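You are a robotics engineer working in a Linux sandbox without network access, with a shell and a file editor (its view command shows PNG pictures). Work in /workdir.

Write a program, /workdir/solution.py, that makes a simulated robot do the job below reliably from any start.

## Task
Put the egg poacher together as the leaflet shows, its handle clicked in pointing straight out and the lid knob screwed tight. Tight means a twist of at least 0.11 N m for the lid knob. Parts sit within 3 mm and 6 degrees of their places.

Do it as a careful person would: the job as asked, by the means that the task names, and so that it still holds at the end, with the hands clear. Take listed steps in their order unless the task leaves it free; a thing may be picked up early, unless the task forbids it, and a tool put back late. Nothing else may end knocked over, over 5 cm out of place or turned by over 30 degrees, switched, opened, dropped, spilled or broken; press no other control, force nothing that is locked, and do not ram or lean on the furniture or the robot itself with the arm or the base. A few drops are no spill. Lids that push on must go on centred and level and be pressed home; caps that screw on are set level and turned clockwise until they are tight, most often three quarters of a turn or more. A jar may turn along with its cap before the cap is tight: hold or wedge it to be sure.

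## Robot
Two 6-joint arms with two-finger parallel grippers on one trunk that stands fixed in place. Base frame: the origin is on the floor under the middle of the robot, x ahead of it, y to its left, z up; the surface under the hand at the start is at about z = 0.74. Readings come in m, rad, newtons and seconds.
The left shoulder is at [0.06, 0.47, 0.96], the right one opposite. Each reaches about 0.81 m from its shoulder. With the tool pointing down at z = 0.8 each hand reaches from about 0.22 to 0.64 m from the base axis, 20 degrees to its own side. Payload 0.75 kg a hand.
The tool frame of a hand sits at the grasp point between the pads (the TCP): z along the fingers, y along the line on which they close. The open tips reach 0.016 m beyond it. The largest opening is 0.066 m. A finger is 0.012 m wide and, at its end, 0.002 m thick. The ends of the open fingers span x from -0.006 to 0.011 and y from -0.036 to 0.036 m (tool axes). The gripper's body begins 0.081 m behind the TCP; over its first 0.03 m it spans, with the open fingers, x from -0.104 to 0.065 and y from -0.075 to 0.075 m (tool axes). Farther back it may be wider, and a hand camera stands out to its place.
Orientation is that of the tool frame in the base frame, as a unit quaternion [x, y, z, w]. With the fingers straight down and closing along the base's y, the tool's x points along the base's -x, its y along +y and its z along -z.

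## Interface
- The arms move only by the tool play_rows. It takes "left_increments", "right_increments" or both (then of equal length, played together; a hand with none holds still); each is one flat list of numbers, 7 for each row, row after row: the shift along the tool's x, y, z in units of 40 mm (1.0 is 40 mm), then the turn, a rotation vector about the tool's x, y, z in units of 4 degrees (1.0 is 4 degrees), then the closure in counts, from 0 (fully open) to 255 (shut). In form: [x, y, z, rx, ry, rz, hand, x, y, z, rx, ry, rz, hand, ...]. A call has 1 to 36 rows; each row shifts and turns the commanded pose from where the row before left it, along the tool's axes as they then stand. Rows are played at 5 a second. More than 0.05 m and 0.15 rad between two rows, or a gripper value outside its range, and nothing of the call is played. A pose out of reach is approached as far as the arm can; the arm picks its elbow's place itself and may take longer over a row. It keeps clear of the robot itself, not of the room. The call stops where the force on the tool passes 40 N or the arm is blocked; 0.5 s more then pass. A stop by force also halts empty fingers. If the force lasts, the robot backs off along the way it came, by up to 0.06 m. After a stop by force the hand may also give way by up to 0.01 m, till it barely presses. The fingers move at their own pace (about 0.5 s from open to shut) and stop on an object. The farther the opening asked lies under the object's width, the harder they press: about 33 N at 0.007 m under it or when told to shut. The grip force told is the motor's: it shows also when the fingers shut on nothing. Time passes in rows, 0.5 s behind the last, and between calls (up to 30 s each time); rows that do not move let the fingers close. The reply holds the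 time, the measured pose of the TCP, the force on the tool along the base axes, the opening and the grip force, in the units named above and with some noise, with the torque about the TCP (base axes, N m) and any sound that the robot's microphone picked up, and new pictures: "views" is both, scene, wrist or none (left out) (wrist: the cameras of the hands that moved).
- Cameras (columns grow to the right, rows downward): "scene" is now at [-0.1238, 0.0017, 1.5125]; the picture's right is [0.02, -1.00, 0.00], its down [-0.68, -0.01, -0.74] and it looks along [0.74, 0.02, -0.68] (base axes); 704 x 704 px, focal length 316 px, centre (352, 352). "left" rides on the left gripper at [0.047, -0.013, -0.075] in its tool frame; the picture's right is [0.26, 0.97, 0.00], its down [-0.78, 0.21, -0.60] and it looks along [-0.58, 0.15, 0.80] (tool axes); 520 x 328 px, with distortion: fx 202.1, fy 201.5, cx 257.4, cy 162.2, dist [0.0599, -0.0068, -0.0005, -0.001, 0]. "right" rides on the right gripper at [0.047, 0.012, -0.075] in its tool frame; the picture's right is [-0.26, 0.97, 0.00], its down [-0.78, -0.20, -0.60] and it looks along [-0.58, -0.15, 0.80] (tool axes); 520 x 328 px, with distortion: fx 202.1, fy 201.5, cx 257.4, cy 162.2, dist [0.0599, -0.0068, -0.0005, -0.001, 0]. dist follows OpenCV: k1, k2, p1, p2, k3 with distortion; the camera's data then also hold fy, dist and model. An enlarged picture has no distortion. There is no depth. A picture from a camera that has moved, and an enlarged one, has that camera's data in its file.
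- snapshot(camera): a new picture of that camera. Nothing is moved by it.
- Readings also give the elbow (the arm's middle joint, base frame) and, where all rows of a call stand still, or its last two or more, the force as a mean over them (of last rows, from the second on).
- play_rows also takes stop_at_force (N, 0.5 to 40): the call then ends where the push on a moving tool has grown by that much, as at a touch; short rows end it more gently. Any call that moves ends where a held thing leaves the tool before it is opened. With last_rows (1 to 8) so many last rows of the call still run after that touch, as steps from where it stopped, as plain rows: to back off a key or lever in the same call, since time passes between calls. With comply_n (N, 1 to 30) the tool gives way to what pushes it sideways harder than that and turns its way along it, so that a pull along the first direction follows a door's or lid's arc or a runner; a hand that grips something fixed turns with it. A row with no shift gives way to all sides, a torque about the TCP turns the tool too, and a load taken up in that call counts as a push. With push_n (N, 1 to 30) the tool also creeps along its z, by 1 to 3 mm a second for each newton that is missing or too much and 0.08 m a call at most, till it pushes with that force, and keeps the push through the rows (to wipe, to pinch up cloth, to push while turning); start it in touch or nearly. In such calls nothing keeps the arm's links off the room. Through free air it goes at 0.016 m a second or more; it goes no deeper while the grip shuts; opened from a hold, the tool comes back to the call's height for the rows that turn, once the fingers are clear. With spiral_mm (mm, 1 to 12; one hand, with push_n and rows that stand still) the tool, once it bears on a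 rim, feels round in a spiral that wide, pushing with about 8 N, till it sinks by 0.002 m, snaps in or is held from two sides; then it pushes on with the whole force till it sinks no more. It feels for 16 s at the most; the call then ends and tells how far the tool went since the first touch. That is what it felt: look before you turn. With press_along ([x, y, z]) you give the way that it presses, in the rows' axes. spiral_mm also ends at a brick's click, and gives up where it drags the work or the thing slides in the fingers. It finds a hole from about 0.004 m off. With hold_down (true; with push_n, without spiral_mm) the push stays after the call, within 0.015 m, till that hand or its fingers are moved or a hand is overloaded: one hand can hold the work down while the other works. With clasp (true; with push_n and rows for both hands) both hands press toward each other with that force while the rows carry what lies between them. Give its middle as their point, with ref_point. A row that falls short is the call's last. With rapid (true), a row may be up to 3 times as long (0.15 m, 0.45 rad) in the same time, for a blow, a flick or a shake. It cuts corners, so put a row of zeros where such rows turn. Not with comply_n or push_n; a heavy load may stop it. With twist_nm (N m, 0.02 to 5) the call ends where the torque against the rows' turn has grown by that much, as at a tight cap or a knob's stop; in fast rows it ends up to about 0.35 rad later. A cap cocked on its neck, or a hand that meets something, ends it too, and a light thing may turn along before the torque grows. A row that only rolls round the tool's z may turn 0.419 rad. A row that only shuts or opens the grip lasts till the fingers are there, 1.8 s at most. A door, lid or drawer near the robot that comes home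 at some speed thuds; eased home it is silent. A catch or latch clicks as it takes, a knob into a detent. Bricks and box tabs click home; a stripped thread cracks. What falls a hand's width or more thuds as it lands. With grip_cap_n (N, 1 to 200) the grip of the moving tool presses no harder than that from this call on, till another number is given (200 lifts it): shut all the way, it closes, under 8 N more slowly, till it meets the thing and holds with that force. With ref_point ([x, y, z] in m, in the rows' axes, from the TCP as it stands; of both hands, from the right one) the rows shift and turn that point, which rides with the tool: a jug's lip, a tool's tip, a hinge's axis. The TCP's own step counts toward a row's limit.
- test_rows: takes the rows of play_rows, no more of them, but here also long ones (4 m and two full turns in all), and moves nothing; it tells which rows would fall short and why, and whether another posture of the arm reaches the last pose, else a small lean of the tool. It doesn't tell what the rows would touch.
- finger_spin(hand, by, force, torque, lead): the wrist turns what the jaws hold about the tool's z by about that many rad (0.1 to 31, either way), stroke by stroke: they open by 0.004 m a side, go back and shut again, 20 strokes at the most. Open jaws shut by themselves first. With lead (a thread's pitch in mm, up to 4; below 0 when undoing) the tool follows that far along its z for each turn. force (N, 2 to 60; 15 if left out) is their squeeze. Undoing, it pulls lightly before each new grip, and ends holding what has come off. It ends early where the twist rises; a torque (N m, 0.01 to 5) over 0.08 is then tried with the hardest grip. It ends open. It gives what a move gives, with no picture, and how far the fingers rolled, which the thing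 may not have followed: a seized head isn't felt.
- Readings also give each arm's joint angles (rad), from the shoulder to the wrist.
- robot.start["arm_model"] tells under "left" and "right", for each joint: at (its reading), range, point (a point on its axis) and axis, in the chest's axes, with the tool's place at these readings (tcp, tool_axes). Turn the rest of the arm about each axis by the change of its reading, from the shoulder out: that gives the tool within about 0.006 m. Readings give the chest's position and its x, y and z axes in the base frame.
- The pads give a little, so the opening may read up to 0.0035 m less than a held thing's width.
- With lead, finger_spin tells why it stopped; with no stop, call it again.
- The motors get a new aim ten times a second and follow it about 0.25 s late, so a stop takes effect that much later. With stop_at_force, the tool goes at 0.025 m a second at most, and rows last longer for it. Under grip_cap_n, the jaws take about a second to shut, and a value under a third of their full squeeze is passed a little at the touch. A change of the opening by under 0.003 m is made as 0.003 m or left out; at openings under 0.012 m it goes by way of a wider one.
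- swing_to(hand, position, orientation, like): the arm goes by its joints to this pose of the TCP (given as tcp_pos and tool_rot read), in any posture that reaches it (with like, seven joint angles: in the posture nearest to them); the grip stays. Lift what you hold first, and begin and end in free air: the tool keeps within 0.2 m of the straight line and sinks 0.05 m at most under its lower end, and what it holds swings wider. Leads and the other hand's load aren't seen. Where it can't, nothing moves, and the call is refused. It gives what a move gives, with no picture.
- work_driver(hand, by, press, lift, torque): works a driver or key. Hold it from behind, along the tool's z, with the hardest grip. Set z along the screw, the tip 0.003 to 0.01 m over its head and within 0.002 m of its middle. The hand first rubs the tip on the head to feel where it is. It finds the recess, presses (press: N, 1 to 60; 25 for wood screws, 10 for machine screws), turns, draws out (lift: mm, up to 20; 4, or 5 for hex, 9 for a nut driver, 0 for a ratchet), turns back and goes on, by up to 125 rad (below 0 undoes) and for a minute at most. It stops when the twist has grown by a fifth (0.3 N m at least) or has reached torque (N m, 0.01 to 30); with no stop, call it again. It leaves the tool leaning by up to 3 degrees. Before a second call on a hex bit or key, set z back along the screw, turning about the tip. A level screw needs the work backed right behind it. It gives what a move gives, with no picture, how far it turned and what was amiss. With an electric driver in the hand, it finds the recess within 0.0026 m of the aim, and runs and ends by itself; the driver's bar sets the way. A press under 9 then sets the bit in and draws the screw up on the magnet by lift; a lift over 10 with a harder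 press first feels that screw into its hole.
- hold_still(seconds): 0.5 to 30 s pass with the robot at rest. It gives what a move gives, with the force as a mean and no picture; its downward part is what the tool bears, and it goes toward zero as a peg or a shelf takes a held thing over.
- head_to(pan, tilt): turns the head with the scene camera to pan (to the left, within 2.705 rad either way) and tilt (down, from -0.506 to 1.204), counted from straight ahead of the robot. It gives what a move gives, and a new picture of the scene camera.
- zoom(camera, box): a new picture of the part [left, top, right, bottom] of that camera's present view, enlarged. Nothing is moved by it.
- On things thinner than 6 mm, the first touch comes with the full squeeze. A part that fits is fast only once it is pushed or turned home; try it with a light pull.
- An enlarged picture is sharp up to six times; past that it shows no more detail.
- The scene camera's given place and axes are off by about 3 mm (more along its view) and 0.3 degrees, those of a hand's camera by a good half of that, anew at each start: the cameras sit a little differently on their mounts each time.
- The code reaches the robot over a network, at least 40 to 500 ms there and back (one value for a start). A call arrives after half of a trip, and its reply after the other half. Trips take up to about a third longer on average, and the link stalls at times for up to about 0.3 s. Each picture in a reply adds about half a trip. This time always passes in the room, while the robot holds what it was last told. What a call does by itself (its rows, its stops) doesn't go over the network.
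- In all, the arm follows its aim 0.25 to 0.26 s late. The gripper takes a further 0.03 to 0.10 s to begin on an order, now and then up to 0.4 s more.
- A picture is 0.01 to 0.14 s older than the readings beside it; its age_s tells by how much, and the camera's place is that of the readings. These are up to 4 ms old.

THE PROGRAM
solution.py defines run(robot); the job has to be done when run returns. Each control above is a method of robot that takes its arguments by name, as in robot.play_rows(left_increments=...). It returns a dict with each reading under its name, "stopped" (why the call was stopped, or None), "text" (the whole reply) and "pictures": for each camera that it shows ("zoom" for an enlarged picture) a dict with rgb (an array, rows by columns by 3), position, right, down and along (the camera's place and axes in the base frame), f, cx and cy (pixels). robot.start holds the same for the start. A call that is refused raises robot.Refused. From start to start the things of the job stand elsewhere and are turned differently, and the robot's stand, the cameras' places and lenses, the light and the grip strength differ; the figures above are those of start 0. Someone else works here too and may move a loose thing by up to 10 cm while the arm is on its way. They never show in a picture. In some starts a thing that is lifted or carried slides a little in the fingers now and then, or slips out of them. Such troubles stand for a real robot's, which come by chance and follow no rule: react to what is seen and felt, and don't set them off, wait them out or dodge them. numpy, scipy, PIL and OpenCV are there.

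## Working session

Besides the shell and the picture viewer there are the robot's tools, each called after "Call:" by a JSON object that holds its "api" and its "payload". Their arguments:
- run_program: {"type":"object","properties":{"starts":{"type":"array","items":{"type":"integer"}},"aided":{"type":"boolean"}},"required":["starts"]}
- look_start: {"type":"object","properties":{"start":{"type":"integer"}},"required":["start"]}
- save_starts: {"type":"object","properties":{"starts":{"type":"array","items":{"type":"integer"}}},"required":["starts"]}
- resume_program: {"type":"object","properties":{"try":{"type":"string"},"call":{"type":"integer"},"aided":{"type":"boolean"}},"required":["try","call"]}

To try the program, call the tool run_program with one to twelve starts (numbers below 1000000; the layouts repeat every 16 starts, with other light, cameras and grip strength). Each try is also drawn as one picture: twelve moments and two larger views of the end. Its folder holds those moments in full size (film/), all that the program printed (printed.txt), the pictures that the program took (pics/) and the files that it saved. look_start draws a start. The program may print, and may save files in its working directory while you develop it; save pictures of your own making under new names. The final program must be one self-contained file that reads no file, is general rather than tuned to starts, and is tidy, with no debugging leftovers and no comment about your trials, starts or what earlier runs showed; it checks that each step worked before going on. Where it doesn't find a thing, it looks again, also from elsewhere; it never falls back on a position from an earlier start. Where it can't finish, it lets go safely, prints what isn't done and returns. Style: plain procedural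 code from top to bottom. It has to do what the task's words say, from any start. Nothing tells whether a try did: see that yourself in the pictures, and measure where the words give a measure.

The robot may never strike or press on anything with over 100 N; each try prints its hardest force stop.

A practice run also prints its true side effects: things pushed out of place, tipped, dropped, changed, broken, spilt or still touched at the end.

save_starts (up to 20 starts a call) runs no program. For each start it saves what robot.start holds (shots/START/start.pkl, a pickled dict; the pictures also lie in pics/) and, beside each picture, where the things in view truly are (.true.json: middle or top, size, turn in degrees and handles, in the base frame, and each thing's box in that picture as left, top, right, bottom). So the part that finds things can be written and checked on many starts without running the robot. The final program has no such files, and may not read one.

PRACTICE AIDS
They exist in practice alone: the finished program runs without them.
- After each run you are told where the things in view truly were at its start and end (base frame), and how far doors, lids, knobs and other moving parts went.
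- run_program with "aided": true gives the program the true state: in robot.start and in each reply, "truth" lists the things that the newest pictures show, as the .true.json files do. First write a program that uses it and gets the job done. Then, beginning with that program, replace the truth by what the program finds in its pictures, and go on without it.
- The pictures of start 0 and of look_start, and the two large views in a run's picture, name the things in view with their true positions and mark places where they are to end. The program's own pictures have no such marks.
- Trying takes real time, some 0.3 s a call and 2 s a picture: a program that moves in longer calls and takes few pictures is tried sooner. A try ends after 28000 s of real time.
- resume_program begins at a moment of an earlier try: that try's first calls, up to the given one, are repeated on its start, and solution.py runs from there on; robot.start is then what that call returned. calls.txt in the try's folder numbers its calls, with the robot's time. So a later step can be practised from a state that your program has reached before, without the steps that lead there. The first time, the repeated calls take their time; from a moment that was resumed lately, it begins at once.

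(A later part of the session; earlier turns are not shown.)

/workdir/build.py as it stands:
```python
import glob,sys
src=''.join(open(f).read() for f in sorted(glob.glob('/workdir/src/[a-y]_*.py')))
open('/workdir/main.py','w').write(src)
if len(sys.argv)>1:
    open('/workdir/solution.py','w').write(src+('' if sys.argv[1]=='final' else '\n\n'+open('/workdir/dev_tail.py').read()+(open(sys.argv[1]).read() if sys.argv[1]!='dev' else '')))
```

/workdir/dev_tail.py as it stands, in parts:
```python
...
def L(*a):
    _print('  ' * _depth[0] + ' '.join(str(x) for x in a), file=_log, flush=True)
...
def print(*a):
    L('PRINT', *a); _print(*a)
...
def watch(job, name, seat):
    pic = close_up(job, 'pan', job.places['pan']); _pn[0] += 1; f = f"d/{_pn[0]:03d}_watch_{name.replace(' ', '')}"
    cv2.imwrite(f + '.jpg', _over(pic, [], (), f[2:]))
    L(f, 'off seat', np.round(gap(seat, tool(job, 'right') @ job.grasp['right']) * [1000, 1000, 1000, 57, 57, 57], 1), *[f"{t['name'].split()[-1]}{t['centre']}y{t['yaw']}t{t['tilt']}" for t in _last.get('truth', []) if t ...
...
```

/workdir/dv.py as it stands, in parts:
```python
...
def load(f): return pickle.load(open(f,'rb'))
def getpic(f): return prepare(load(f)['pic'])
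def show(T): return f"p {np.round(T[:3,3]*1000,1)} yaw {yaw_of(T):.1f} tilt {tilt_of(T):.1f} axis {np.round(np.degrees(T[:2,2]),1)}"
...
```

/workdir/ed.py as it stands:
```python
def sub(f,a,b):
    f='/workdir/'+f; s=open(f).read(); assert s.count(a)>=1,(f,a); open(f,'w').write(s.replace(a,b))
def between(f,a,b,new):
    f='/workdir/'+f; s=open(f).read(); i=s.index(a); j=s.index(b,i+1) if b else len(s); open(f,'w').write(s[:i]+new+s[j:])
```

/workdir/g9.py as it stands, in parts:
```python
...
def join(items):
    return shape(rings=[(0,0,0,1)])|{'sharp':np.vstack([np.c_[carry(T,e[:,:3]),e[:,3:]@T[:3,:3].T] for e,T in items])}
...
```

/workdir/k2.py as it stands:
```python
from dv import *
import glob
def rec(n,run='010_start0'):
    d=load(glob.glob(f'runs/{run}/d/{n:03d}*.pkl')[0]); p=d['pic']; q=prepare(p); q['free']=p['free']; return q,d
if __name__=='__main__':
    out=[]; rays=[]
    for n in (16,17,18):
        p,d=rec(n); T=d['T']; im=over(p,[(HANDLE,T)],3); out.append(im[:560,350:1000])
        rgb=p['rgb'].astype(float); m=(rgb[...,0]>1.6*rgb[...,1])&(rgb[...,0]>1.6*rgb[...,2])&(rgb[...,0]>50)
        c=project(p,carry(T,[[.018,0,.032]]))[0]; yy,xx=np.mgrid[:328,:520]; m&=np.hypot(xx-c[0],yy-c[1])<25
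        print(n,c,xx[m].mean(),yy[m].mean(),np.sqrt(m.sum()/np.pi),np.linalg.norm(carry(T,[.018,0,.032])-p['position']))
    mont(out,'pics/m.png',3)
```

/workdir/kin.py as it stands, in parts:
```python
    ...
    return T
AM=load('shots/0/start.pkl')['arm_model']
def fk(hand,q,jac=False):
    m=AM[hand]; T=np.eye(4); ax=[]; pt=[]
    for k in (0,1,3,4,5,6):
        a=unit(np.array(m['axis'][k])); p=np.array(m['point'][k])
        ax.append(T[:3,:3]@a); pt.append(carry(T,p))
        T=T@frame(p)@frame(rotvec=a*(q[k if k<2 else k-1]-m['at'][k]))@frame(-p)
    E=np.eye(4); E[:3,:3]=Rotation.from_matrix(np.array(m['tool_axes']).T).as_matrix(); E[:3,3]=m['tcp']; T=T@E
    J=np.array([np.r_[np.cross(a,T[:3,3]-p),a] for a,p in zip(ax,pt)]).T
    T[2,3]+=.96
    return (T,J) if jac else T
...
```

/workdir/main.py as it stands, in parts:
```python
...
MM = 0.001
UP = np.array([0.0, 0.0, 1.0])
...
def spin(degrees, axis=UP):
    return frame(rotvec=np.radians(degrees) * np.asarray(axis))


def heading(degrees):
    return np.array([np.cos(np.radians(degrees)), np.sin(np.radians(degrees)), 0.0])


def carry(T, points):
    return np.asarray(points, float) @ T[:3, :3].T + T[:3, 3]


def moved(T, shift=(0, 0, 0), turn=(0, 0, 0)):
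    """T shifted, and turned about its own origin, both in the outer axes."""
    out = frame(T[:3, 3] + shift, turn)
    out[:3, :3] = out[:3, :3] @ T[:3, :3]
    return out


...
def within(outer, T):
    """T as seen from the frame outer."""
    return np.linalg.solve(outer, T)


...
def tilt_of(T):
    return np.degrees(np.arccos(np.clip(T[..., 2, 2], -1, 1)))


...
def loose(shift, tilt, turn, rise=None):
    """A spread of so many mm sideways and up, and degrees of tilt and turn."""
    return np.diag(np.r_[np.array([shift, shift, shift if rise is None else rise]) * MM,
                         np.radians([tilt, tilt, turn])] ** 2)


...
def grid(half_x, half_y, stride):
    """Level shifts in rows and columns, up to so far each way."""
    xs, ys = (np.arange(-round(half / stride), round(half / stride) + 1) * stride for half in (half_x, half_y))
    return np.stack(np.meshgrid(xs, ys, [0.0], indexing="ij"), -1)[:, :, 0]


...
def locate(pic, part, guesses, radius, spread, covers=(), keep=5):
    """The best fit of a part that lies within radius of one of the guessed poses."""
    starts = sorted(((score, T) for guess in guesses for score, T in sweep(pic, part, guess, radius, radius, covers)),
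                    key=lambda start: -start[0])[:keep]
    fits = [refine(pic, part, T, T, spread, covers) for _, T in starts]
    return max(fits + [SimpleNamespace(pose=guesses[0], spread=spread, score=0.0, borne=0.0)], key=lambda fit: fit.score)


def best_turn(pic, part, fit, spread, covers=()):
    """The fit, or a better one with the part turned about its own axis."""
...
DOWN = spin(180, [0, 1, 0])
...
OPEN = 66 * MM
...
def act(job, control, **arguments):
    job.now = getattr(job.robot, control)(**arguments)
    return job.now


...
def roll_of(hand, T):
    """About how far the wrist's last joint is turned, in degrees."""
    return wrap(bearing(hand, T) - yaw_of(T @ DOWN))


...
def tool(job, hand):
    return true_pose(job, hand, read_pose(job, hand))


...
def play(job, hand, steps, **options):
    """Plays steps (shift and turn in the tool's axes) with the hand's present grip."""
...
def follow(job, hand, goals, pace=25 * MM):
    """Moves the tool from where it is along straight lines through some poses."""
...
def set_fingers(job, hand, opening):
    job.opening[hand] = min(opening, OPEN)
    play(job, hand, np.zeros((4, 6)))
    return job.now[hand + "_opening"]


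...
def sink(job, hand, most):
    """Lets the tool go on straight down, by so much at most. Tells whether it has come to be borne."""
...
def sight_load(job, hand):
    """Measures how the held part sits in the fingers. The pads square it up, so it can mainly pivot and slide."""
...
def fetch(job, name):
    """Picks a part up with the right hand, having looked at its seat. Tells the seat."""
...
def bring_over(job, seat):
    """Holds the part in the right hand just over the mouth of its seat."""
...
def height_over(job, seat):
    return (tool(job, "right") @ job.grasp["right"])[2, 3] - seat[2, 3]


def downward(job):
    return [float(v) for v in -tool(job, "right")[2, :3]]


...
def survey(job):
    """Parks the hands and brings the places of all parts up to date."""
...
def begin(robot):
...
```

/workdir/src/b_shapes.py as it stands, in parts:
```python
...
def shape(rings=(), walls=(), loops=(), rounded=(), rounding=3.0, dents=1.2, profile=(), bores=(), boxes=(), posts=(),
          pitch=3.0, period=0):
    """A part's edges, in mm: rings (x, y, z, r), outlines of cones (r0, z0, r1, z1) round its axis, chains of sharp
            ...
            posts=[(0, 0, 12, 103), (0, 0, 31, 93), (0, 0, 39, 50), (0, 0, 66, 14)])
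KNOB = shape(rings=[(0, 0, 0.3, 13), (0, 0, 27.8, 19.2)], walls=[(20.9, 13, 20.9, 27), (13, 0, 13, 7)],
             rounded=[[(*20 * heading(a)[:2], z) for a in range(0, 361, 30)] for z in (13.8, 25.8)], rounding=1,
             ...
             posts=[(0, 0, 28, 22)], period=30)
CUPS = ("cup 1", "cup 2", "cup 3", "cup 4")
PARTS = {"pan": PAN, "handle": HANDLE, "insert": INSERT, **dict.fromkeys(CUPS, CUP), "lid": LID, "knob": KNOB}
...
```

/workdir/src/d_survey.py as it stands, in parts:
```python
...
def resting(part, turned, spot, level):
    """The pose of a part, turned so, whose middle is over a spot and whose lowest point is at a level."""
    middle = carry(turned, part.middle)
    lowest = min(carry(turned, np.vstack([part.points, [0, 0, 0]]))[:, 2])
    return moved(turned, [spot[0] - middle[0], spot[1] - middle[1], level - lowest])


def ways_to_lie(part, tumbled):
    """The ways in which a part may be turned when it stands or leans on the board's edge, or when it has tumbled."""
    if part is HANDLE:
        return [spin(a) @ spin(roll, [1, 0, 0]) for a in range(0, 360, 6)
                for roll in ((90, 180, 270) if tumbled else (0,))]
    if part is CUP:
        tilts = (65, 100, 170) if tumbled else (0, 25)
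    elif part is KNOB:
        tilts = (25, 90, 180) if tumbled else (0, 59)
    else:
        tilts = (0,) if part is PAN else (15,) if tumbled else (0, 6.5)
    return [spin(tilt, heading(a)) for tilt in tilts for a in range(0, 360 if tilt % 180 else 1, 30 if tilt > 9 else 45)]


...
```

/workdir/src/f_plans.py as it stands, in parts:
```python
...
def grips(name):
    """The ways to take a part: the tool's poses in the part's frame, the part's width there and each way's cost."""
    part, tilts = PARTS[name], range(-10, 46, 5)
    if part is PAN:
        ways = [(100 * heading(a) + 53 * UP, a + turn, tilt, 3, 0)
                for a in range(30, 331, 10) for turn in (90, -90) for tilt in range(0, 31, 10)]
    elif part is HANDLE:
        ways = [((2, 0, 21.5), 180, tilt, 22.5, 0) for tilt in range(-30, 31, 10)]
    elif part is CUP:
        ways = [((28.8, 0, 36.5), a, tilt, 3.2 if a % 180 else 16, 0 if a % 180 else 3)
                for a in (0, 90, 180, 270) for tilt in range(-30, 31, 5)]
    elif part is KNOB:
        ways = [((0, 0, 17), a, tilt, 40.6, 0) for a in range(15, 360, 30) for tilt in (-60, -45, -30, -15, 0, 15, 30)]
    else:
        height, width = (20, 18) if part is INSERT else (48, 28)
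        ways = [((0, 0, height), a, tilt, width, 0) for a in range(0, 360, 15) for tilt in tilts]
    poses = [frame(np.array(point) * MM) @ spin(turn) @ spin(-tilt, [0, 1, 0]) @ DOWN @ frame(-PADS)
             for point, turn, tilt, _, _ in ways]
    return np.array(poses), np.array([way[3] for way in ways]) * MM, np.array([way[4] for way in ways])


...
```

View /workdir/pics/m.png

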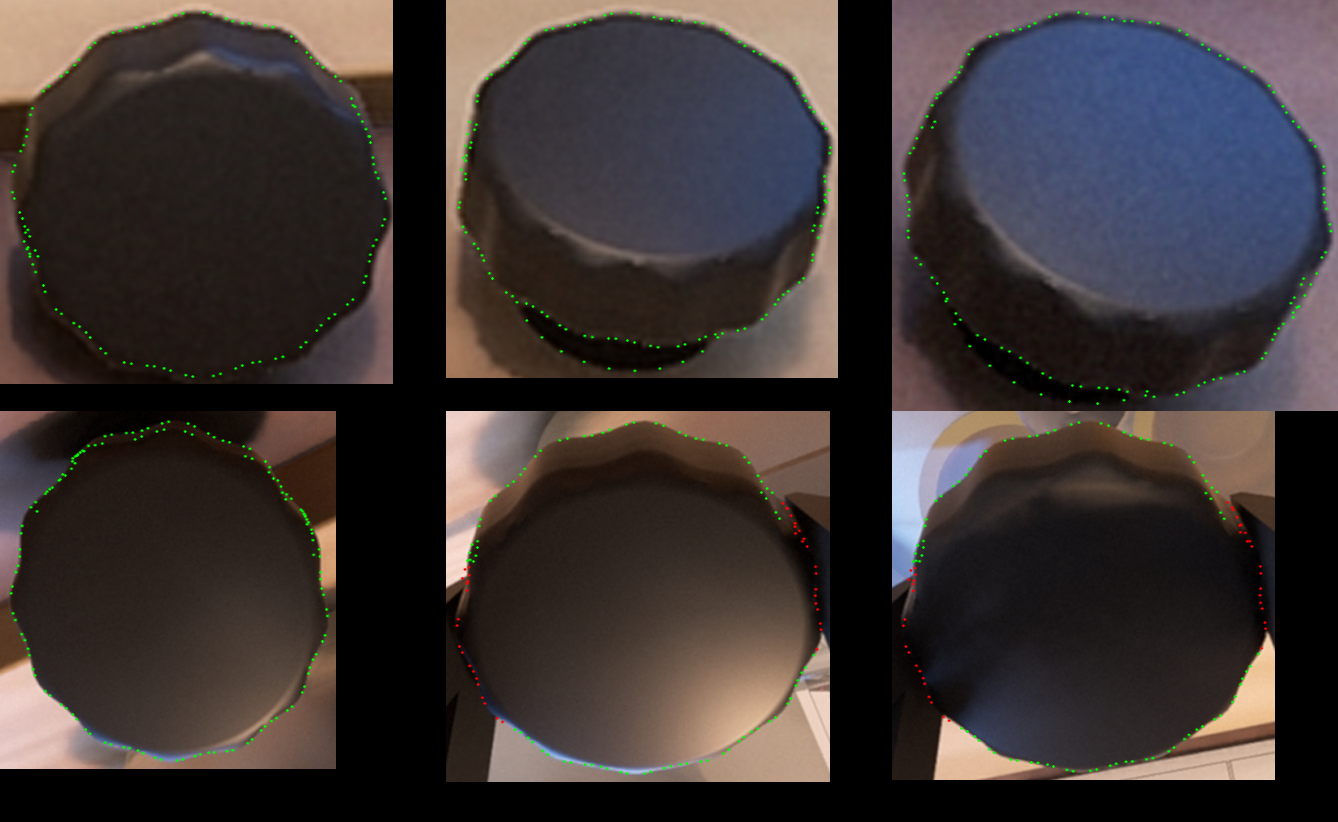

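```bash
cd /workdir && python3 - <<'E'
from ed import *
between('src/b_shapes.py','KNOB = shape(','CUPS = (','''LOBES = [(19.3 + 0.56 * np.cos(np.radians(12 * a))) * heading(a)[:2] for a in np.arange(0, 361, 7.5)]
KNOB = shape(rings=[(0, 0, 0, 13), (0, 0, 0, 4.3)], walls=[(21, 14, 21, 26), (13, 0, 13, 7)],
             rounded=[[(*corner, z) for corner in LOBES] for z in (14.35, 24.9)], rounding=1.5, dents=1.9,
             profile=[(0, 0), (13, 0), (13, 7.5), (20.3, 13), (20.3, 26), (17, 27.6), (0, 28)],
             posts=[(0, 0, 28, 22)], period=30)
''')
sub('src/d_survey.py',"    return [spin(tilt, heading(a)) for tilt in tilts for a in range(0, 360 if tilt % 180 else 1, 30 if tilt > 9 else 45)]",
"""    return [spin(tilt, heading(a)) @ spin(turn) for tilt in tilts for turn in ((0, 10, 20) if part is KNOB else (0,))
            for a in range(0, 360 if tilt % 180 else 1, 30 if tilt > 9 else 45)]""")
E
python3 build.py; cat t3.py; python3 - <<'E'
from k2 import *
for s in (0,2,4,5,6,9,10,11):
    tr=load(f'runs/007_start{s}/scene.pkl')['truth']; i=[k for k,t in enumerate(tr) if 'knob' in t['name']][0]
    p=getpic(f'runs/007_start{s}/knob{i}.pkl'); c=np.array(tr[i]['centre']); r=[]
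    for sel in (lambda t:t<1,lambda t:t>1):
        f=locate(p,KNOB,[resting(KNOB,R,c,tr[i]['foot_top_z'][0]) for R in ways_to_lie(KNOB,False) if sel(tilt_of(R))],.016,loose(10,8,10,4),keep=10); f=best_turn(p,KNOB,f,loose(10,8,10,4)); r.append((round(f.score,2),round(tilt_of(f.pose),1)))
    f=locate(p,KNOB,[resting(KNOB,R,c,tr[i]['foot_top_z'][0]) for R in ways_to_lie(KNOB,False)],.016,loose(10,8,10,4),keep=10); f=best_turn(p,KNOB,f,loose(10,8,10,4))
    print(s,tr[i]['tilt'],r,round(f.score,2),round(tilt_of(f.pose),1),np.round((carry(f.pose,KNOB.middle)-c)*1000,1))
E
```

```text
from dv import *
import glob,sys
class Fake:
    def __init__(s,st):
        s.pics=[load(f)['pic'] for f in glob.glob(f'runs/007_start{st}/*.pkl') if 'scene' not in f]; s.scene=load(f'runs/007_start{st}/scene.pkl')['pic']; s.over=load(f'runs/007_start{st}/over.pkl')['pic']
    def zoom(s,camera,box):
        c=np.array([(box[0]+box[2])/2,(box[1]+box[3])/2]); sc=s.scene
        ray=unit(sc['along']+(c[0]-sc['cx'])/sc['f']*np.array(sc['right'])+(c[1]-sc['cy'])/sc['f']*np.array(sc['down']))
        P=sc['position']+ray
        best=min([p for p in s.pics if p['f']>1000],key=lambda p:np.abs(project(p,P)-352).max())
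        if np.abs(project(best,P)-352).max()>170: best=s.over
        return {'pictures':{'zoom':best}}
out=[]
for s in map(int,sys.argv[1:]):
    rb=Fake(s); job=SimpleNamespace(robot=rb,scene=rb.scene,places={}); tr=load(f'runs/007_start{s}/scene.pkl')['truth']
    ov=prepare(rb.over); b=find_board(ov); job.board=b.pose; print(s,'board',round(b.score,2),show(b.pose))
    import main
    ex=main.examine
    def ex2(*a):
        f=ex(*a); sc.append(round(float(f.score),2)); return f
    main.examine=ex2
    for name in ('pan','insert','lid','handle',*CUPS,'knob'):
        t0=time.time(); sc=[]; ok=find(job,ov,name)
        if not ok: print('  ',name,'NOT FOUND',sc); continue
        T=job.places[name]; part=PARTS[name]; m=carry(T,part.middle)
        c=[t for t in tr if t['name'].endswith(name.split()[0])]
        e=''
        if c:
            t=min(c,key=lambda t:np.linalg.norm(t['centre']-m)); e=f"err {((m-t['centre'])*1000).round()} yaw {wrap(yaw_of(T)-t['yaw'],part.period or 1e-9):.0f} tilt {tilt_of(T):.0f}/{t['tilt']}"
        if name not in CUPS or sc[0]<.8: print('  ',name,sc,e,f'{time.time()-t0:.1f}s')
        if name in('lid',): out.append(cv2.resize(over(close_up(job,name,T),[(part,T)],2,crop=20),(390,300)))
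    main.examine=ex
mont(out,'pics/m.png',4)
0 59 [(np.float64(0.61), np.float64(2.8)), (np.float64(0.75), np.float64(53.5))] 0.75 53.5 [-0.5  6.8 -7.7]
2 0 [(np.float64(0.84), np.float64(0.4)), (np.float64(0.66), np.float64(50.6))] 0.84 0.4 [-2.1  2.7 -0.4]
4 0 [(np.float64(0.86), np.float64(0.8)), (np.float64(0.63), np.float64(58.2))] 0.86 0.8 [1.6 2.1 2.5]
5 0 [(np.float64(0.84), np.float64(1.3)), (np.float64(0.68), np.float64(62.1))] 0.84 1.3 [ 9.3 -5.7  1.6]
6 0 [(np.float64(0.79), np.float64(3.1)), (np.float64(0.7), np.float64(51.2))] 0.79 3.1 [ 3.1 -1.6  1.8]
9 0 [(np.float64(0.8), np.float64(2.1)), (np.float64(0.77), np.float64(69.8))] 0.8 2.1 [-1.8  1.9  2.3]
10 0 [(np.float64(0.87), np.float64(0.7)), (np.float64(0.7), np.float64(66.2))] 0.87 0.7 [-4.8 -2.1 -1. ]
11 0 [(np.float64(0.82), np.float64(0.6)), (np.float64(0.69), np.float64(56.5))] 0.82 0.6 [-0.6  0.4 -0.5]
```

```bash
cd /workdir && cat > t10.py <<'E'
from k2 import *
import main
def mk(r,z): return shape(rings=[(0, 0, 0, 13), (0, 0, 0, 4.3)]+([(0,0,z,r)] if r else []), walls=[(21, 14, 21, 26), (13, 0, 13, 7)],
             rounded=[[(*corner, z) for corner in LOBES] for z in (14.35, 24.9)], rounding=1.5, dents=1.9,
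             profile=[(0, 0), (13, 0), (13, 7.5), (20.3, 13), (20.3, 26), (17, 27.6), (0, 28)],
             posts=[(0, 0, 28, 22)], period=30)
W=ways_to_lie(KNOB,False)
for K in (mk(0,0),mk(18.8,27.3),mk(19.3,27)):
  o=[]
  for s in (0,2,4,5,6,9,10,11):
    tr=load(f'runs/007_start{s}/scene.pkl')['truth']; i=[k for k,t in enumerate(tr) if 'knob' in t['name']][0]
    p=getpic(f'runs/007_start{s}/knob{i}.pkl'); c=np.array(tr[i]['centre']); r=[]
    for sel in (lambda t:t<1,lambda t:t>1):
        f=locate(p,K,[resting(K,R,c,tr[i]['foot_top_z'][0]) for R in W if sel(tilt_of(R))],.016,loose(10,3,10,4),keep=10); f=best_turn(p,K,f,loose(10,3,10,4)); r.append(f'{f.score:.2f}/{tilt_of(f.pose):.0f}')
    o.append(' '.join(r))
  print(' | '.join(o))
  for n in (5,6):
    p,d=rec(n,'016_start0'); T=d['T']
    f=best_turn(p,K,locate(p,K,[moved(T,turn=t) for t in np.radians(grid(4,4,4).reshape(-1,3))],.004,loose(2,3,10)),loose(2,3,10)); print(n,round(f.score,2),show(within(p['tool'],f.pose)@DOWN))
E
python3 t10.py
```

```text
0.60/1 0.68/60 | 0.84/0 0.65/59 | 0.86/1 0.63/59 | 0.84/1 0.67/58 | 0.80/2 0.67/57 | 0.80/1 0.72/60 | 0.87/1 0.67/59 | 0.83/1 0.67/58
5 0.64 p [ 4.6 -0.3 25. ] yaw -12.0 tilt 4.4 axis [ 4.  -1.8]
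6 0.67 p [ 3.2 -1.1 25.4] yaw -12.2 tilt 4.0 axis [ 0.2 -4. ]
0.52/1 0.60/57 | 0.78/0 0.58/59 | 0.81/1 0.54/59 | 0.81/2 0.58/58 | 0.76/2 0.61/58 | 0.80/1 0.65/59 | 0.80/1 0.59/59 | 0.82/1 0.60/58
5 0.68 p [ 4. -1. 25.] yaw -12.1 tilt 4.4 axis [ 2.3 -3.8]
6 0.59 p [ 3.  -1.2 25.5] yaw -12.2 tilt 4.3 axis [-0.3 -4.3]
0.54/1 0.63/58 | 0.83/1 0.55/60 | 0.82/1 0.57/59 | 0.84/2 0.60/59 | 0.77/1 0.60/57 | 0.79/2 0.66/59 | 0.85/1 0.60/59 | 0.78/0 0.61/58
5 0.65 p [ 4.6 -0.4 24.9] yaw -11.9 tilt 4.6 axis [ 4.1 -2.1]
6 0.61 p [ 4.5 -0.9 24.9] yaw -11.7 tilt 5.4 axis [ 3.8 -3.9]
```

```bash
cd /workdir && python3 - <<'E'
from ed import *
sub('src/b_shapes.py','KNOB = shape(rings=[(0, 0, 0, 13), (0, 0, 0, 4.3)], walls','KNOB = shape(rings=[(0, 0, 0, 13), (0, 0, 0, 4.3), (0, 0, 27.3, 18.8)], walls')
sub('src/f_plans.py',"""        ways = [((0, 0, 17), a, tilt, 40.6, 0) for a in range(15, 360, 30) for tilt in (-60, -45, -30, -15, 0, 15, 30)]""",
"""        ways = [(16 * UP - 4 * heading(a), a, tilt, 41, 0) for a in range(15, 360, 30) for tilt in range(-60, 31, 15)]""")
import pickle,numpy as np
s=pickle.load(open('shots/0/start.pkl','rb')); m=s['arm_model']['right']
print(m.keys() if isinstance(m,dict) else type(m))
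j=m['joints'][-1] if 'joints' in m else None; print(j, m['tcp'], m['tool_axes'])
d=np.array(m['tcp'])-j['point']; print(np.array(m['tool_axes'])@d, np.array(m['tool_axes'])@j['axis'])
E
cat > x4.py <<'E'

def _run(robot):
    job = begin(robot); survey(job)
    seat = fetch(job, 'knob')
    bring_over(job, seat)
    sink(job, 'right', height_over(job, seat)); watch(job, 'knob', seat)
    play(job, 'right', np.zeros((4, 6)), push_n=6, spiral_mm=4, press_along=downward(job)); watch(job, 'knob', seat)
    sight_load(job, 'right')
    for k in range(3):
        play(job, 'right', [[0, 0, 0, 0, 0, 0.1]] * 6, push_n=5, twist_nm=0.15); watch(job, 'knob', seat)
    for k in range(4):
        act(job, "finger_spin", hand="right", by=6.3, force=15, torque=0.2, lead=1.0); watch(job, 'knob', seat)
        if 'stopped:' in job.now['text']: break
    job.opening['right'] = OPEN
    job.held['right'] = None
    follow(job, 'right', [moved(tool(job, 'right'), 0.06 * UP)], 10 * MM); watch(job, 'knob', seat)
E
python3 build.py x4.py
```

```text
dict_keys(['at', 'range', 'point', 'axis', 'slides', 'tcp', 'tool_axes'])
None [0.3676, -0.1965, 0.0583] [[-0.9999, -0.0041, 0.0123], [-0.0042, 0.9999, -0.0094], [-0.0123, -0.0094, -0.9999]]Traceback (most recent call last):
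  File "<stdin>", line 9, in <module>
TypeError: 'NoneType' object is not subscriptable
```

Call:
{"api": "resume_program", "payload": {"try": "015_start0", "call": 680, "aided": true}}

```text
start 0: the program ran to its end; ended at 1263 s after 53 calls; force stops 0; side effects: none; picture: runs/017_start0/film.png
truly, at the start (base frame, m): poacher insert middle [0.562, 0.318, 0.766], turned -122.0 degrees; poaching cup middle [0.426, 0.056, 0.774], turned 170.0 degrees; poaching cup middle [0.325, 0.166, 0.762], turned 41.0 degrees; poaching cup middle [0.33, -0.002, 0.762], turned 60.0 degrees; poaching cup middle [0.403, -0.134, 0.774], turned -114.0 degrees; glass poacher lid middle [0.683, -0.492, 0.782], turned -144.0 degrees; lid knob middle [0.373, -0.246, 0.757], turned -115.0 degrees; pan handle middle [0.425, -0.388, 0.775], turned -90.0 degrees; beech pastry board middle [0.55, -0.12, 0.756], turned -90.0 degrees; poacher pan middle [0.59, -0.088, 0.781], turned -90.0 degrees
truly, at the end (base frame, m): poacher insert middle [0.526, -0.231, 0.808], turned -175.0 degrees; poaching cup middle [0.487, -0.198, 0.795], turned 142.0 degrees; poaching cup middle [0.56, -0.191, 0.795], turned 47.0 degrees; poaching cup middle [0.566, -0.265, 0.795], turned -39.0 degrees; poaching cup middle [0.493, -0.27, 0.795], turned -131.0 degrees; glass poacher lid middle [0.525, -0.234, 0.836], turned -131.0 degrees; lid knob middle [0.525, -0.234, 0.876], turned 120.0 degrees; pan handle middle [0.539, -0.417, 0.791], turned -86.0 degrees; poacher pan middle [0.526, -0.246, 0.781], turned -86.0 degrees; beech pastry board middle [0.55, -0.12, 0.756], turned -90.0 degrees; leaflet middle [0.823, -0.112, 0.873], turned -91.0 degrees
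```

```bash
cd /workdir && cat > fl.sh <<'E'
#!/bin/bash
# fl.sh run [from-pattern] [width]: full log, compacted
sed -n "/${2:-.}/,\$p" /workdir/runs/$1*/log.txt | sed -E 's/^ +//; s/ +/ /g; s/\[ /[/g; s/ \]/]/g; s/ play [rl]//; s/ t[0-9]+//; s/.press_along.: \[[^]]*\]//; s/ax \[-?0\. -?0\.\] //; s/d\///; s/ g255//' | cut -c1-${3:-330}
E
chmod +x fl.sh; ./fl.sh 017 '> bring_over'; python3 - <<'E'
import pickle,numpy as np
m=pickle.load(open('/workdir/shots/0/start.pkl','rb'))['arm_model']['right']
d=np.array(m['tcp'])-m['point'][-1]; print(np.array(m['tool_axes'])@d, np.array(m['tool_axes'])@m['axis'][-1], m['range'])
E
python3 - <<'E'
import cv2,glob,numpy as np
fs=sorted(glob.glob('/workdir/runs/017_start0/d/*watch*.jpg')); ims=[]
for f in fs:
    im=cv2.imread(f)[120:340,240:460]; im=cv2.resize((255*(im/255.)**0.7).astype(np.uint8),(300,300),interpolation=cv2.INTER_CUBIC); cv2.putText(im,f.split('/')[-1][:3],(3,15),0,.5,(0,255,0)); ims.append(im)
while len(ims)%4: ims.append(ims[0]*0)
cv2.imwrite('/workdir/pics/m.png',np.vstack([np.hstack(ims[i:i+4]) for i in range(0,len(ims),4)]))
E
```

```text
> bring_over [525.3 -227.4 858.] yaw 16.1 ax [0. 0.]
#704 n22 d[267.5 -16.3 12.3] -> [530. -224.1 961.3] yaw -28.3 ax [-0.2 -3.] F[-9.7 -4.1 -2.] M[0.01 -0.22 -0.03] op 40.1 
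> sight_load right
007_load_knob score 0.61 grasp changed [-0.1 -0. -0.1] [-0. -0.4 0.2]
> lower right [525.3 -227.5 899.1] yaw 145.5 ax [-0.1 -0.1] 
#706 n3 d[0.4 -0.6 -12.] -> [531.4 -223.3 952.8] yaw -28.3 ax [-0. -2.9] F[-0.3 0. 2.4] M[-0.14 0.13 -0.02] op 40.1 
#707 n3 d[-1.7 -1.8 -12.] -> [530.3 -225.7 935.8] yaw -28.4 ax [0.3 -2.4] F[4.1 2.1 1.7] M[-0.08 0.13 0.05] op 40.1 
#708 n3 d[-2.3 -0.4 -11.] -> [527.7 -227. 918.8] yaw -28.4 ax [0.6 -2.3] F[7.2 4. 1.2] M[-0.05 0.13 0.01] op 40.1 
#709 n2 d[-0.9 0.2 -5.9] -> [526.5 -227.1 908.7] yaw -28.5 ax [0.6 -2.4] F[9.8 5.6 0.] M[-0.16 0.17 0.] op 40.1 
#710 n2 d[-0.5 -0. -2.9] -> [525.9 -227.5 905.8] yaw -28.5 ax [0.6 -2.4] F[10.7 4.5 -0.4] M[-0.12 0.16 0.] op 40.1 
#711 n2 d[-0.2 0.1 -2.5] -> [526.2 -227.7 904.2] yaw -28.5 ax [0.5 -2.4] F[9.7 4.1 -0.8] M[-0.16 0.13 -0.01] op 40.1 
#712 n2 d[-0.5 0.2 -2.5] -> [525.9 -227.6 902.5] yaw -28.6 ax [0.3 -2.4] F[8.5 4.2 -0.2] M[-0.13 0.1 0.] op 40.1 
#713 n2 d[-0.4 0.1 -2.5] -> [526. -227. 900.3] yaw -28.6 ax [0.2 -2.5] F[9. 4.2 -0.9] M[-0.04 0.19 0.01] op 40.1 
#714 n2 d[-0.7 -0.4 -2.5] -> [524.4 -227.7 896.6] yaw -28.6 ax [0.2 -2.4] F[9.7 5.5 -1.2] M[-0.01 0.18 0.02] op 40.1 
short [-0.9 -0.2 -2.5]
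> sink right 0.0135
#715 n2 d[0. 0. -2.5] -> [525.2 -227.4 896.7] yaw -28.6 ax [0.1 -2.5] F[7.8 4.7 0.4] M[0. 0.18 0.04] op 40.1 
#716 n2 d[-0. 0. -2.5] -> [524.4 -227.8 894.6] yaw -28.6 ax [0.1 -2.5] F[4.9 2.2 -0.6] M[0. 0.13 -0.01] op 40.1 
#717 n2 d[0. 0. -2.5] -> [525.1 -227.3 894.6] yaw -28.6 ax [-0.2 -2.6] F[6.3 2.6 1.5] M[-0.04 0.21 -0.01] op 40.1 
#718 n2 d[-0. -0. -2.5] -> [524.6 -227.7 893.8] yaw -28.6 ax [-0.2 -2.6] F[6.1 2.5 5.] M[-0.16 0.26 0.01] op 40.1 
#719 n2 d[0. 0. -2.5] -> [524.6 -227.7 893.7] yaw -28.6 ax [-0.2 -2.7] F[2.5 1.3 6.8] M[-0.18 0.31 0.04] op 40.1 
008_watch_knob off seat [-0.7 -0.2 10.6 0.1 -0. 0.2] knob[0.526, -0.232, 0.881]y-133.0t2 pan[0.525, -0.246, 0.781]y-85.0t0
#721 n4 d[0. 0. 0.] -> [524.4 -228.5 888.3] yaw -28.7 ax [-2.3 -3.5] F[-4.5 -1.3 -1.8] M[0.23 -0.3 0.01] op 40.1 {'push_n': 6, 'spiral_mm': 4, } stopped in row 4 (right hand): it sank and bears again, or is held from two sides; the commanded pose is now the measured one the right tool went since the first touch: [-0.0001, -0.000
009_watch_knob off seat [0.1 -0.6 5.3 1. -2.1 0.2] knob[0.526, -0.233, 0.876]y-132.0t0 pan[0.526, -0.246, 0.781]y-86.0t0
> sight_load right
010_load_knob score 0.57 grasp changed [0. -0.1 -0.9] [0.1 0.1 -0.8]
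#724 n6 d[0. 0. 0.] -> [525.1 -227.7 887.9] yaw -62.3 ax [-2.9 -3.6] F[-9.1 -4.4 4.2] M[-0.17 -0.17 0.02] op 40.1 {'push_n': 5, 'twist_nm': 0.15} 
011_watch_knob off seat [1. 0.2 5.8 1.8 -2.2 -32.4] knob[0.526, -0.233, 0.876]y-166.0t0 pan[0.526, -0.246, 0.781]y-86.0t0
#726 n6 d[0. 0. 0.] -> [525.8 -227.4 887.5] yaw -96.6 ax [-3. -3.7] F[-3. -0.6 5.9] M[-0.16 -0.29 0.03] op 40.1 {'push_n': 5, 'twist_nm': 0.15} 
012_watch_knob off seat [1.7 0.5 5.4 2.6 -1.7 -66.5] knob[0.526, -0.232, 0.876]y159.0t0 pan[0.526, -0.246, 0.781]y-86.0t0
#728 n6 d[0. 0. 0.] -> [526.1 -227.4 887.1] yaw -131.0 ax [-3.1 -3.8] F[-1.3 0. 6.8] M[-0.41 -0.37 0.01] op 40.1 {'push_n': 5, 'twist_nm': 0.15} 
013_watch_knob off seat [2.1 0.5 5. 3.4 -0.9 -100.8] knob[0.527, -0.232, 0.876]y125.0t0 pan[0.526, -0.246, 0.781]y-86.0t0
#730 fing r n1 d[0. 0. 0.] g0 -> [525.4 -228.3 888.3] yaw -113.6 ax [-2.7 -3.8] F[-0.2 0.2 0.7] M[0.14 -0.11 0.] op 40.5 {'by': 6.3, 'force': 15, 'torque': 0.2, 'lead': 1.0} the arm has no room for the strokes fingers rolled: 0.105 | strokes: 3 | stopped: the arm has no room for the strokes
014_watch_knob off seat [1.2 -0.4 6.2 2.8 -1. -83.5] knob[0.526, -0.234, 0.876]y120.0t0 pan[0.526, -0.246, 0.781]y-86.0t0
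#732 n7 d[1.3 0.6 60.] g0 -> [523.5 -229. 935.6] yaw -113.5 ax [-1.4 -3.3] F[1.2 0.3 -2.6] M[0.11 -0.17 -0.01] op 66.0 
015_watch_knob off seat [-1.2 -1.4 53.5 1.4 -0.5 -83.7] knob[0.525, -0.234, 0.876]y120.0t0 pan[0.526, -0.246, 0.781]y-86.0t0
END real 287s
[-6.492000e-05 -2.290000e-06  9.501249e-02] [8.3846000e-04 5.5020000e-05 1.0000495e+00] [[-3.05433, 3.05433], [-1.81514, 1.22173], [0.0, 0.0], [0.03491, 3.10669], [-3.05433, 3.05433], [-1.8326, 2.19911], [-3.05433, 3.05433]]
```

View /workdir/pics/m.png

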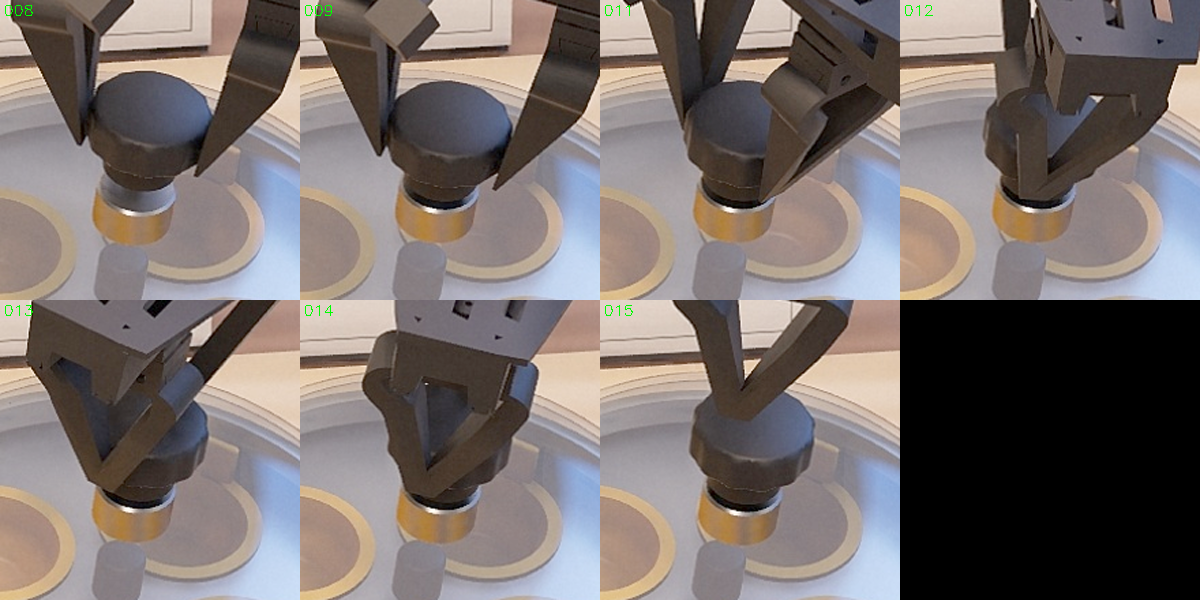

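```bash
cd /workdir && cat > x4.py <<'E'

def tr(job):
    job.robot.snapshot(camera='scene')
    L([(t['name'].split()[-1], t['centre'], t['yaw'], {k: v for k, v in t.items() if k not in ('name', 'centre', 'yaw', 'size', 'box', 'tilt', 'foot_top_z')}) for t in _last['truth'] if t['name'].split()[-1] in ('knob', 'lid')])

def _run(robot):
    job = begin(robot); survey(job)
    seat = fetch(job, 'knob')
    bring_over(job, seat)
    sink(job, 'right', height_over(job, seat)); watch(job, 'knob', seat)
    play(job, 'right', np.zeros((4, 6)), push_n=6, spiral_mm=4, press_along=downward(job)); watch(job, 'knob', seat); tr(job)
    for k in range(7):
        act(job, "finger_spin", hand="right", by=6.3, force=15, torque=0.2, lead=1.0); watch(job, 'knob', seat); tr(job)
        if job.now['stopped']: break
    job.opening['right'] = OPEN
    job.held['right'] = None
    set_fingers(job, 'right', OPEN)
    follow(job, 'right', [moved(tool(job, 'right'), 0.06 * UP)], 10 * MM); watch(job, 'knob', seat)
E
python3 build.py x4.py
```

```text
(no output)
```

Call:
{"api": "resume_program", "payload": {"try": "015_start0", "call": 680, "aided": true}}

```text
start 0: the program ran to its end; ended at 1318 s after 50 calls; force stops 0; side effects: none; picture: runs/018_start0/film.png
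truly, at the start (base frame, m): poacher insert middle [0.562, 0.318, 0.766], turned -122.0 degrees; poaching cup middle [0.426, 0.056, 0.774], turned 170.0 degrees; poaching cup middle [0.325, 0.166, 0.762], turned 41.0 degrees; poaching cup middle [0.33, -0.002, 0.762], turned 60.0 degrees; poaching cup middle [0.403, -0.134, 0.774], turned -114.0 degrees; glass poacher lid middle [0.683, -0.492, 0.782], turned -144.0 degrees; lid knob middle [0.373, -0.246, 0.757], turned -115.0 degrees; pan handle middle [0.425, -0.388, 0.775], turned -90.0 degrees; beech pastry board middle [0.55, -0.12, 0.756], turned -90.0 degrees; poacher pan middle [0.59, -0.088, 0.781], turned -90.0 degrees
truly, at the end (base frame, m): poacher insert middle [0.526, -0.231, 0.808], turned -175.0 degrees; poaching cup middle [0.487, -0.198, 0.795], turned 142.0 degrees; poaching cup middle [0.56, -0.191, 0.795], turned 47.0 degrees; poaching cup middle [0.565, -0.265, 0.795], turned -39.0 degrees; poaching cup middle [0.493, -0.27, 0.795], turned -131.0 degrees; glass poacher lid middle [0.525, -0.234, 0.836], turned -131.0 degrees; lid knob middle [0.525, -0.234, 0.875], turned 129.0 degrees; pan handle middle [0.538, -0.417, 0.791], turned -86.0 degrees; poacher pan middle [0.526, -0.246, 0.781], turned -86.0 degrees; beech pastry board middle [0.55, -0.12, 0.756], turned -90.0 degrees; leaflet middle [0.823, -0.112, 0.873], turned -91.0 degrees
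```

```bash
cd /workdir && ./fl.sh 018 '> sink' 520
```

```text
> sink right 0.0160
#713 n2 d[0. 0. -2.5] -> [525.8 -226.9 898.3] yaw 0.9 ax [0.4 -2.9] F[7.8 3.4 0.1] M[-0.09 0.16 0.02] op 40.1 
#714 n2 d[0. 0. -2.5] -> [525.9 -226.6 897.6] yaw 0.9 ax [0.3 -3.] F[5.2 3.4 0.7] M[-0.11 0.16 0.01] op 40.1 
#715 n2 d[0. 0. -2.5] -> [526.5 -226.4 896.8] yaw 0.9 ax [0. -3.1] F[5.1 2.4 0.7] M[-0.13 0.08 0.01] op 40.1 
#716 n2 d[0. 0. -2.5] -> [526.6 -226.3 896.] yaw 0.9 ax [-0.1 -3.1] F[8. 5. 4.7] M[-0.14 0.18 0.] op 40.1 
#717 n2 d[0. 0. -2.5] -> [526.8 -226.2 896.] yaw 0.9 ax [-0.2 -3.2] F[6.7 3.2 6.8] M[-0.19 0.23 0.06] op 40.1 
007_watch_knob off seat [1.5 1.4 12.3 0.5 -0.6 0.2] knob[0.528, -0.231, 0.883]y-103.0t2 pan[0.525, -0.246, 0.781]y-85.0t0
#719 n4 d[0. 0. 0.] -> [522.7 -230.3 888.4] yaw 1.0 ax [-1.2 -3.1] F[6.3 3.8 4.5] M[-0.79 0.16 0.01] op 40.1 {'push_n': 6, 'spiral_mm': 4, } stopped in row 4 (right hand): it sank and bears again, or is held from two sides; the commanded pose is now the measured one the right tool went since the first touch: [-0.0043, -0.004, -0.0078] | stopped in row 4 (right hand): it sank and bears again, or is held from two sides; the commanded pose is now the measured one
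008_watch_knob off seat [-2.2 -2.7 4.7 0.4 -1.6 0.4] knob[0.524, -0.235, 0.876]y-102.0t0 pan[0.525, -0.247, 0.781]y-85.0t0
[('lid', [0.524, -0.235, 0.836], -130.0, {}), ('knob', [0.524, -0.235, 0.876], -102.0, {})]
#722 fing r n1 d[0. 0. 0.] g0 -> [527. -228.8 893.7] yaw 3.2 ax [-1.6 -3.4] F[3.2 1.9 2.3] M[-0.1 0.17 0.05] op 66.0 {'by': 6.3, 'force': 15, 'torque': 0.2, 'lead': 1.0} fingers rolled: 6.301 | strokes: 4
009_watch_knob off seat [2.3 -1.1 10. 0.6 -2. 2.6] knob[0.524, -0.233, 0.875]y-100.0t0 pan[0.525, -0.247, 0.781]y-85.0t0
[('lid', [0.524, -0.233, 0.836], -132.0, {}), ('knob', [0.524, -0.233, 0.875], -100.0, {})]
#725 fing r n1 d[0. 0. 0.] g0 -> [524.2 -230.4 893.9] yaw -130.7 ax [-0.6 -3.1] F[-3.7 -1.1 0.] M[0.11 -0.24 0.] op 40.5 {'by': 6.3, 'force': 15, 'torque': 0.2, 'lead': 1.0} the arm has no room for the strokes fingers rolled: 2.321 | strokes: 5 | stopped: the arm has no room for the strokes
010_watch_knob off seat [-0.8 -2.8 10.2 -0.2 0.1 -130.7] knob[0.525, -0.234, 0.875]y129.0t0 pan[0.526, -0.246, 0.781]y-86.0t0
[('lid', [0.525, -0.234, 0.836], -131.0, {}), ('knob', [0.525, -0.234, 0.875], 129.0, {})]
#728 n4 d[0. 0. 0.] g0 -> [524.6 -230.2 893.9] yaw -131.1 ax [-0.6 -3.2] F[0.9 -0.1 0.] M[-0.03 -0.05 -0.04] op 66.0 
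#729 n7 d[1.1 0.5 60.] g0 -> [523. -230.8 941.6] yaw -130.8 ax [0.5 -2.7] F[3.5 2.3 -3.2] M[0.08 -0.13 0.] op 66.0 
011_watch_knob off seat [-2.5 -3.4 57.9 -1.6 0.1 -131.1] knob[0.525, -0.234, 0.875]y129.0t0 pan[0.526, -0.246, 0.781]y-86.0t0
END real 428s
```

```bash
cd /workdir && cat > x4.py <<'E'

def tr(job):
    r = job.robot.snapshot(camera='scene')
    L([(t['name'].split()[-1], t['centre'], t['yaw']) for t in _last['truth'] if t['name'].split()[-1] in ('knob', 'lid', 'pan')], 'j7', job.now['right_joint angles'][-1] if 'right_joint angles' in job.now else list(job.now), roll_of('right', tool(job, 'right')))

def roll(job, degrees, rows, **options):
    return play(job, 'right', [[0, 0, 0, 0, 0, np.radians(degrees) / rows]] * rows + [[0] * 6] * 2, **options)

def _run(robot):
    job = begin(robot); survey(job)
    seat = fetch(job, 'knob')
    bring_over(job, seat)
    sink(job, 'right', height_over(job, seat)); watch(job, 'knob', seat)
    play(job, 'right', np.zeros((4, 6)), push_n=6, spiral_mm=4, press_along=downward(job)); watch(job, 'knob', seat); tr(job)
    first = 120 - roll_of('right', tool(job, 'right'))
    for k in range(9):
        stopped = roll(job, first if k == 0 else 240, 34, push_n=4, twist_nm=0.15); tr(job)
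        if stopped: break
        set_fingers(job, 'right', 0.056); roll(job, -240, 12); set_fingers(job, 'right', 0.0); tr(job)
    watch(job, 'knob', seat)
    act(job, 'hold_still', seconds=1)
    for k in range(5):
        roll(job, 2, 2); tr(job)
    set_fingers(job, 'right', 0.056); tr(job)
    job.held['right'] = None
    follow(job, 'right', [moved(tool(job, 'right'), 0.06 * UP)], 10 * MM); watch(job, 'knob', seat)
E
python3 build.py x4.py
```

```text
(no output)
```

Call:
{"api": "resume_program", "payload": {"try": "015_start0", "call": 680, "aided": true}}

```text
start 0: the program ran to its end; ended at 1354 s after 94 calls; force stops 1, the hardest at 40 N; side effects: none; picture: runs/019_start0/film.png
truly, at the start (base frame, m): poacher insert middle [0.562, 0.318, 0.766], turned -122.0 degrees; poaching cup middle [0.426, 0.056, 0.774], turned 170.0 degrees; poaching cup middle [0.325, 0.166, 0.762], turned 41.0 degrees; poaching cup middle [0.33, -0.002, 0.762], turned 60.0 degrees; poaching cup middle [0.403, -0.134, 0.774], turned -114.0 degrees; glass poacher lid middle [0.683, -0.492, 0.782], turned -144.0 degrees; lid knob middle [0.373, -0.246, 0.757], turned -115.0 degrees; pan handle middle [0.425, -0.388, 0.775], turned -90.0 degrees; beech pastry board middle [0.55, -0.12, 0.756], turned -90.0 degrees; poacher pan middle [0.59, -0.088, 0.781], turned -90.0 degrees
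truly, at the end (base frame, m): poacher insert middle [0.529, -0.229, 0.808], turned -177.0 degrees; poaching cup middle [0.49, -0.194, 0.795], turned 139.0 degrees; poaching cup middle [0.564, -0.19, 0.795], turned 46.0 degrees; poaching cup middle [0.569, -0.264, 0.795], turned -40.0 degrees; poaching cup middle [0.494, -0.268, 0.795], turned -133.0 degrees; glass poacher lid middle [0.529, -0.23, 0.836], turned -131.0 degrees; lid knob middle [0.529, -0.23, 0.873], turned 26.0 degrees; pan handle middle [0.542, -0.413, 0.791], turned -87.0 degrees; poacher pan middle [0.531, -0.242, 0.781], turned -86.0 degrees; beech pastry board middle [0.551, -0.12, 0.756], turned -90.0 degrees; leaflet middle [0.823, -0.112, 0.873], turned -91.0 degrees
```

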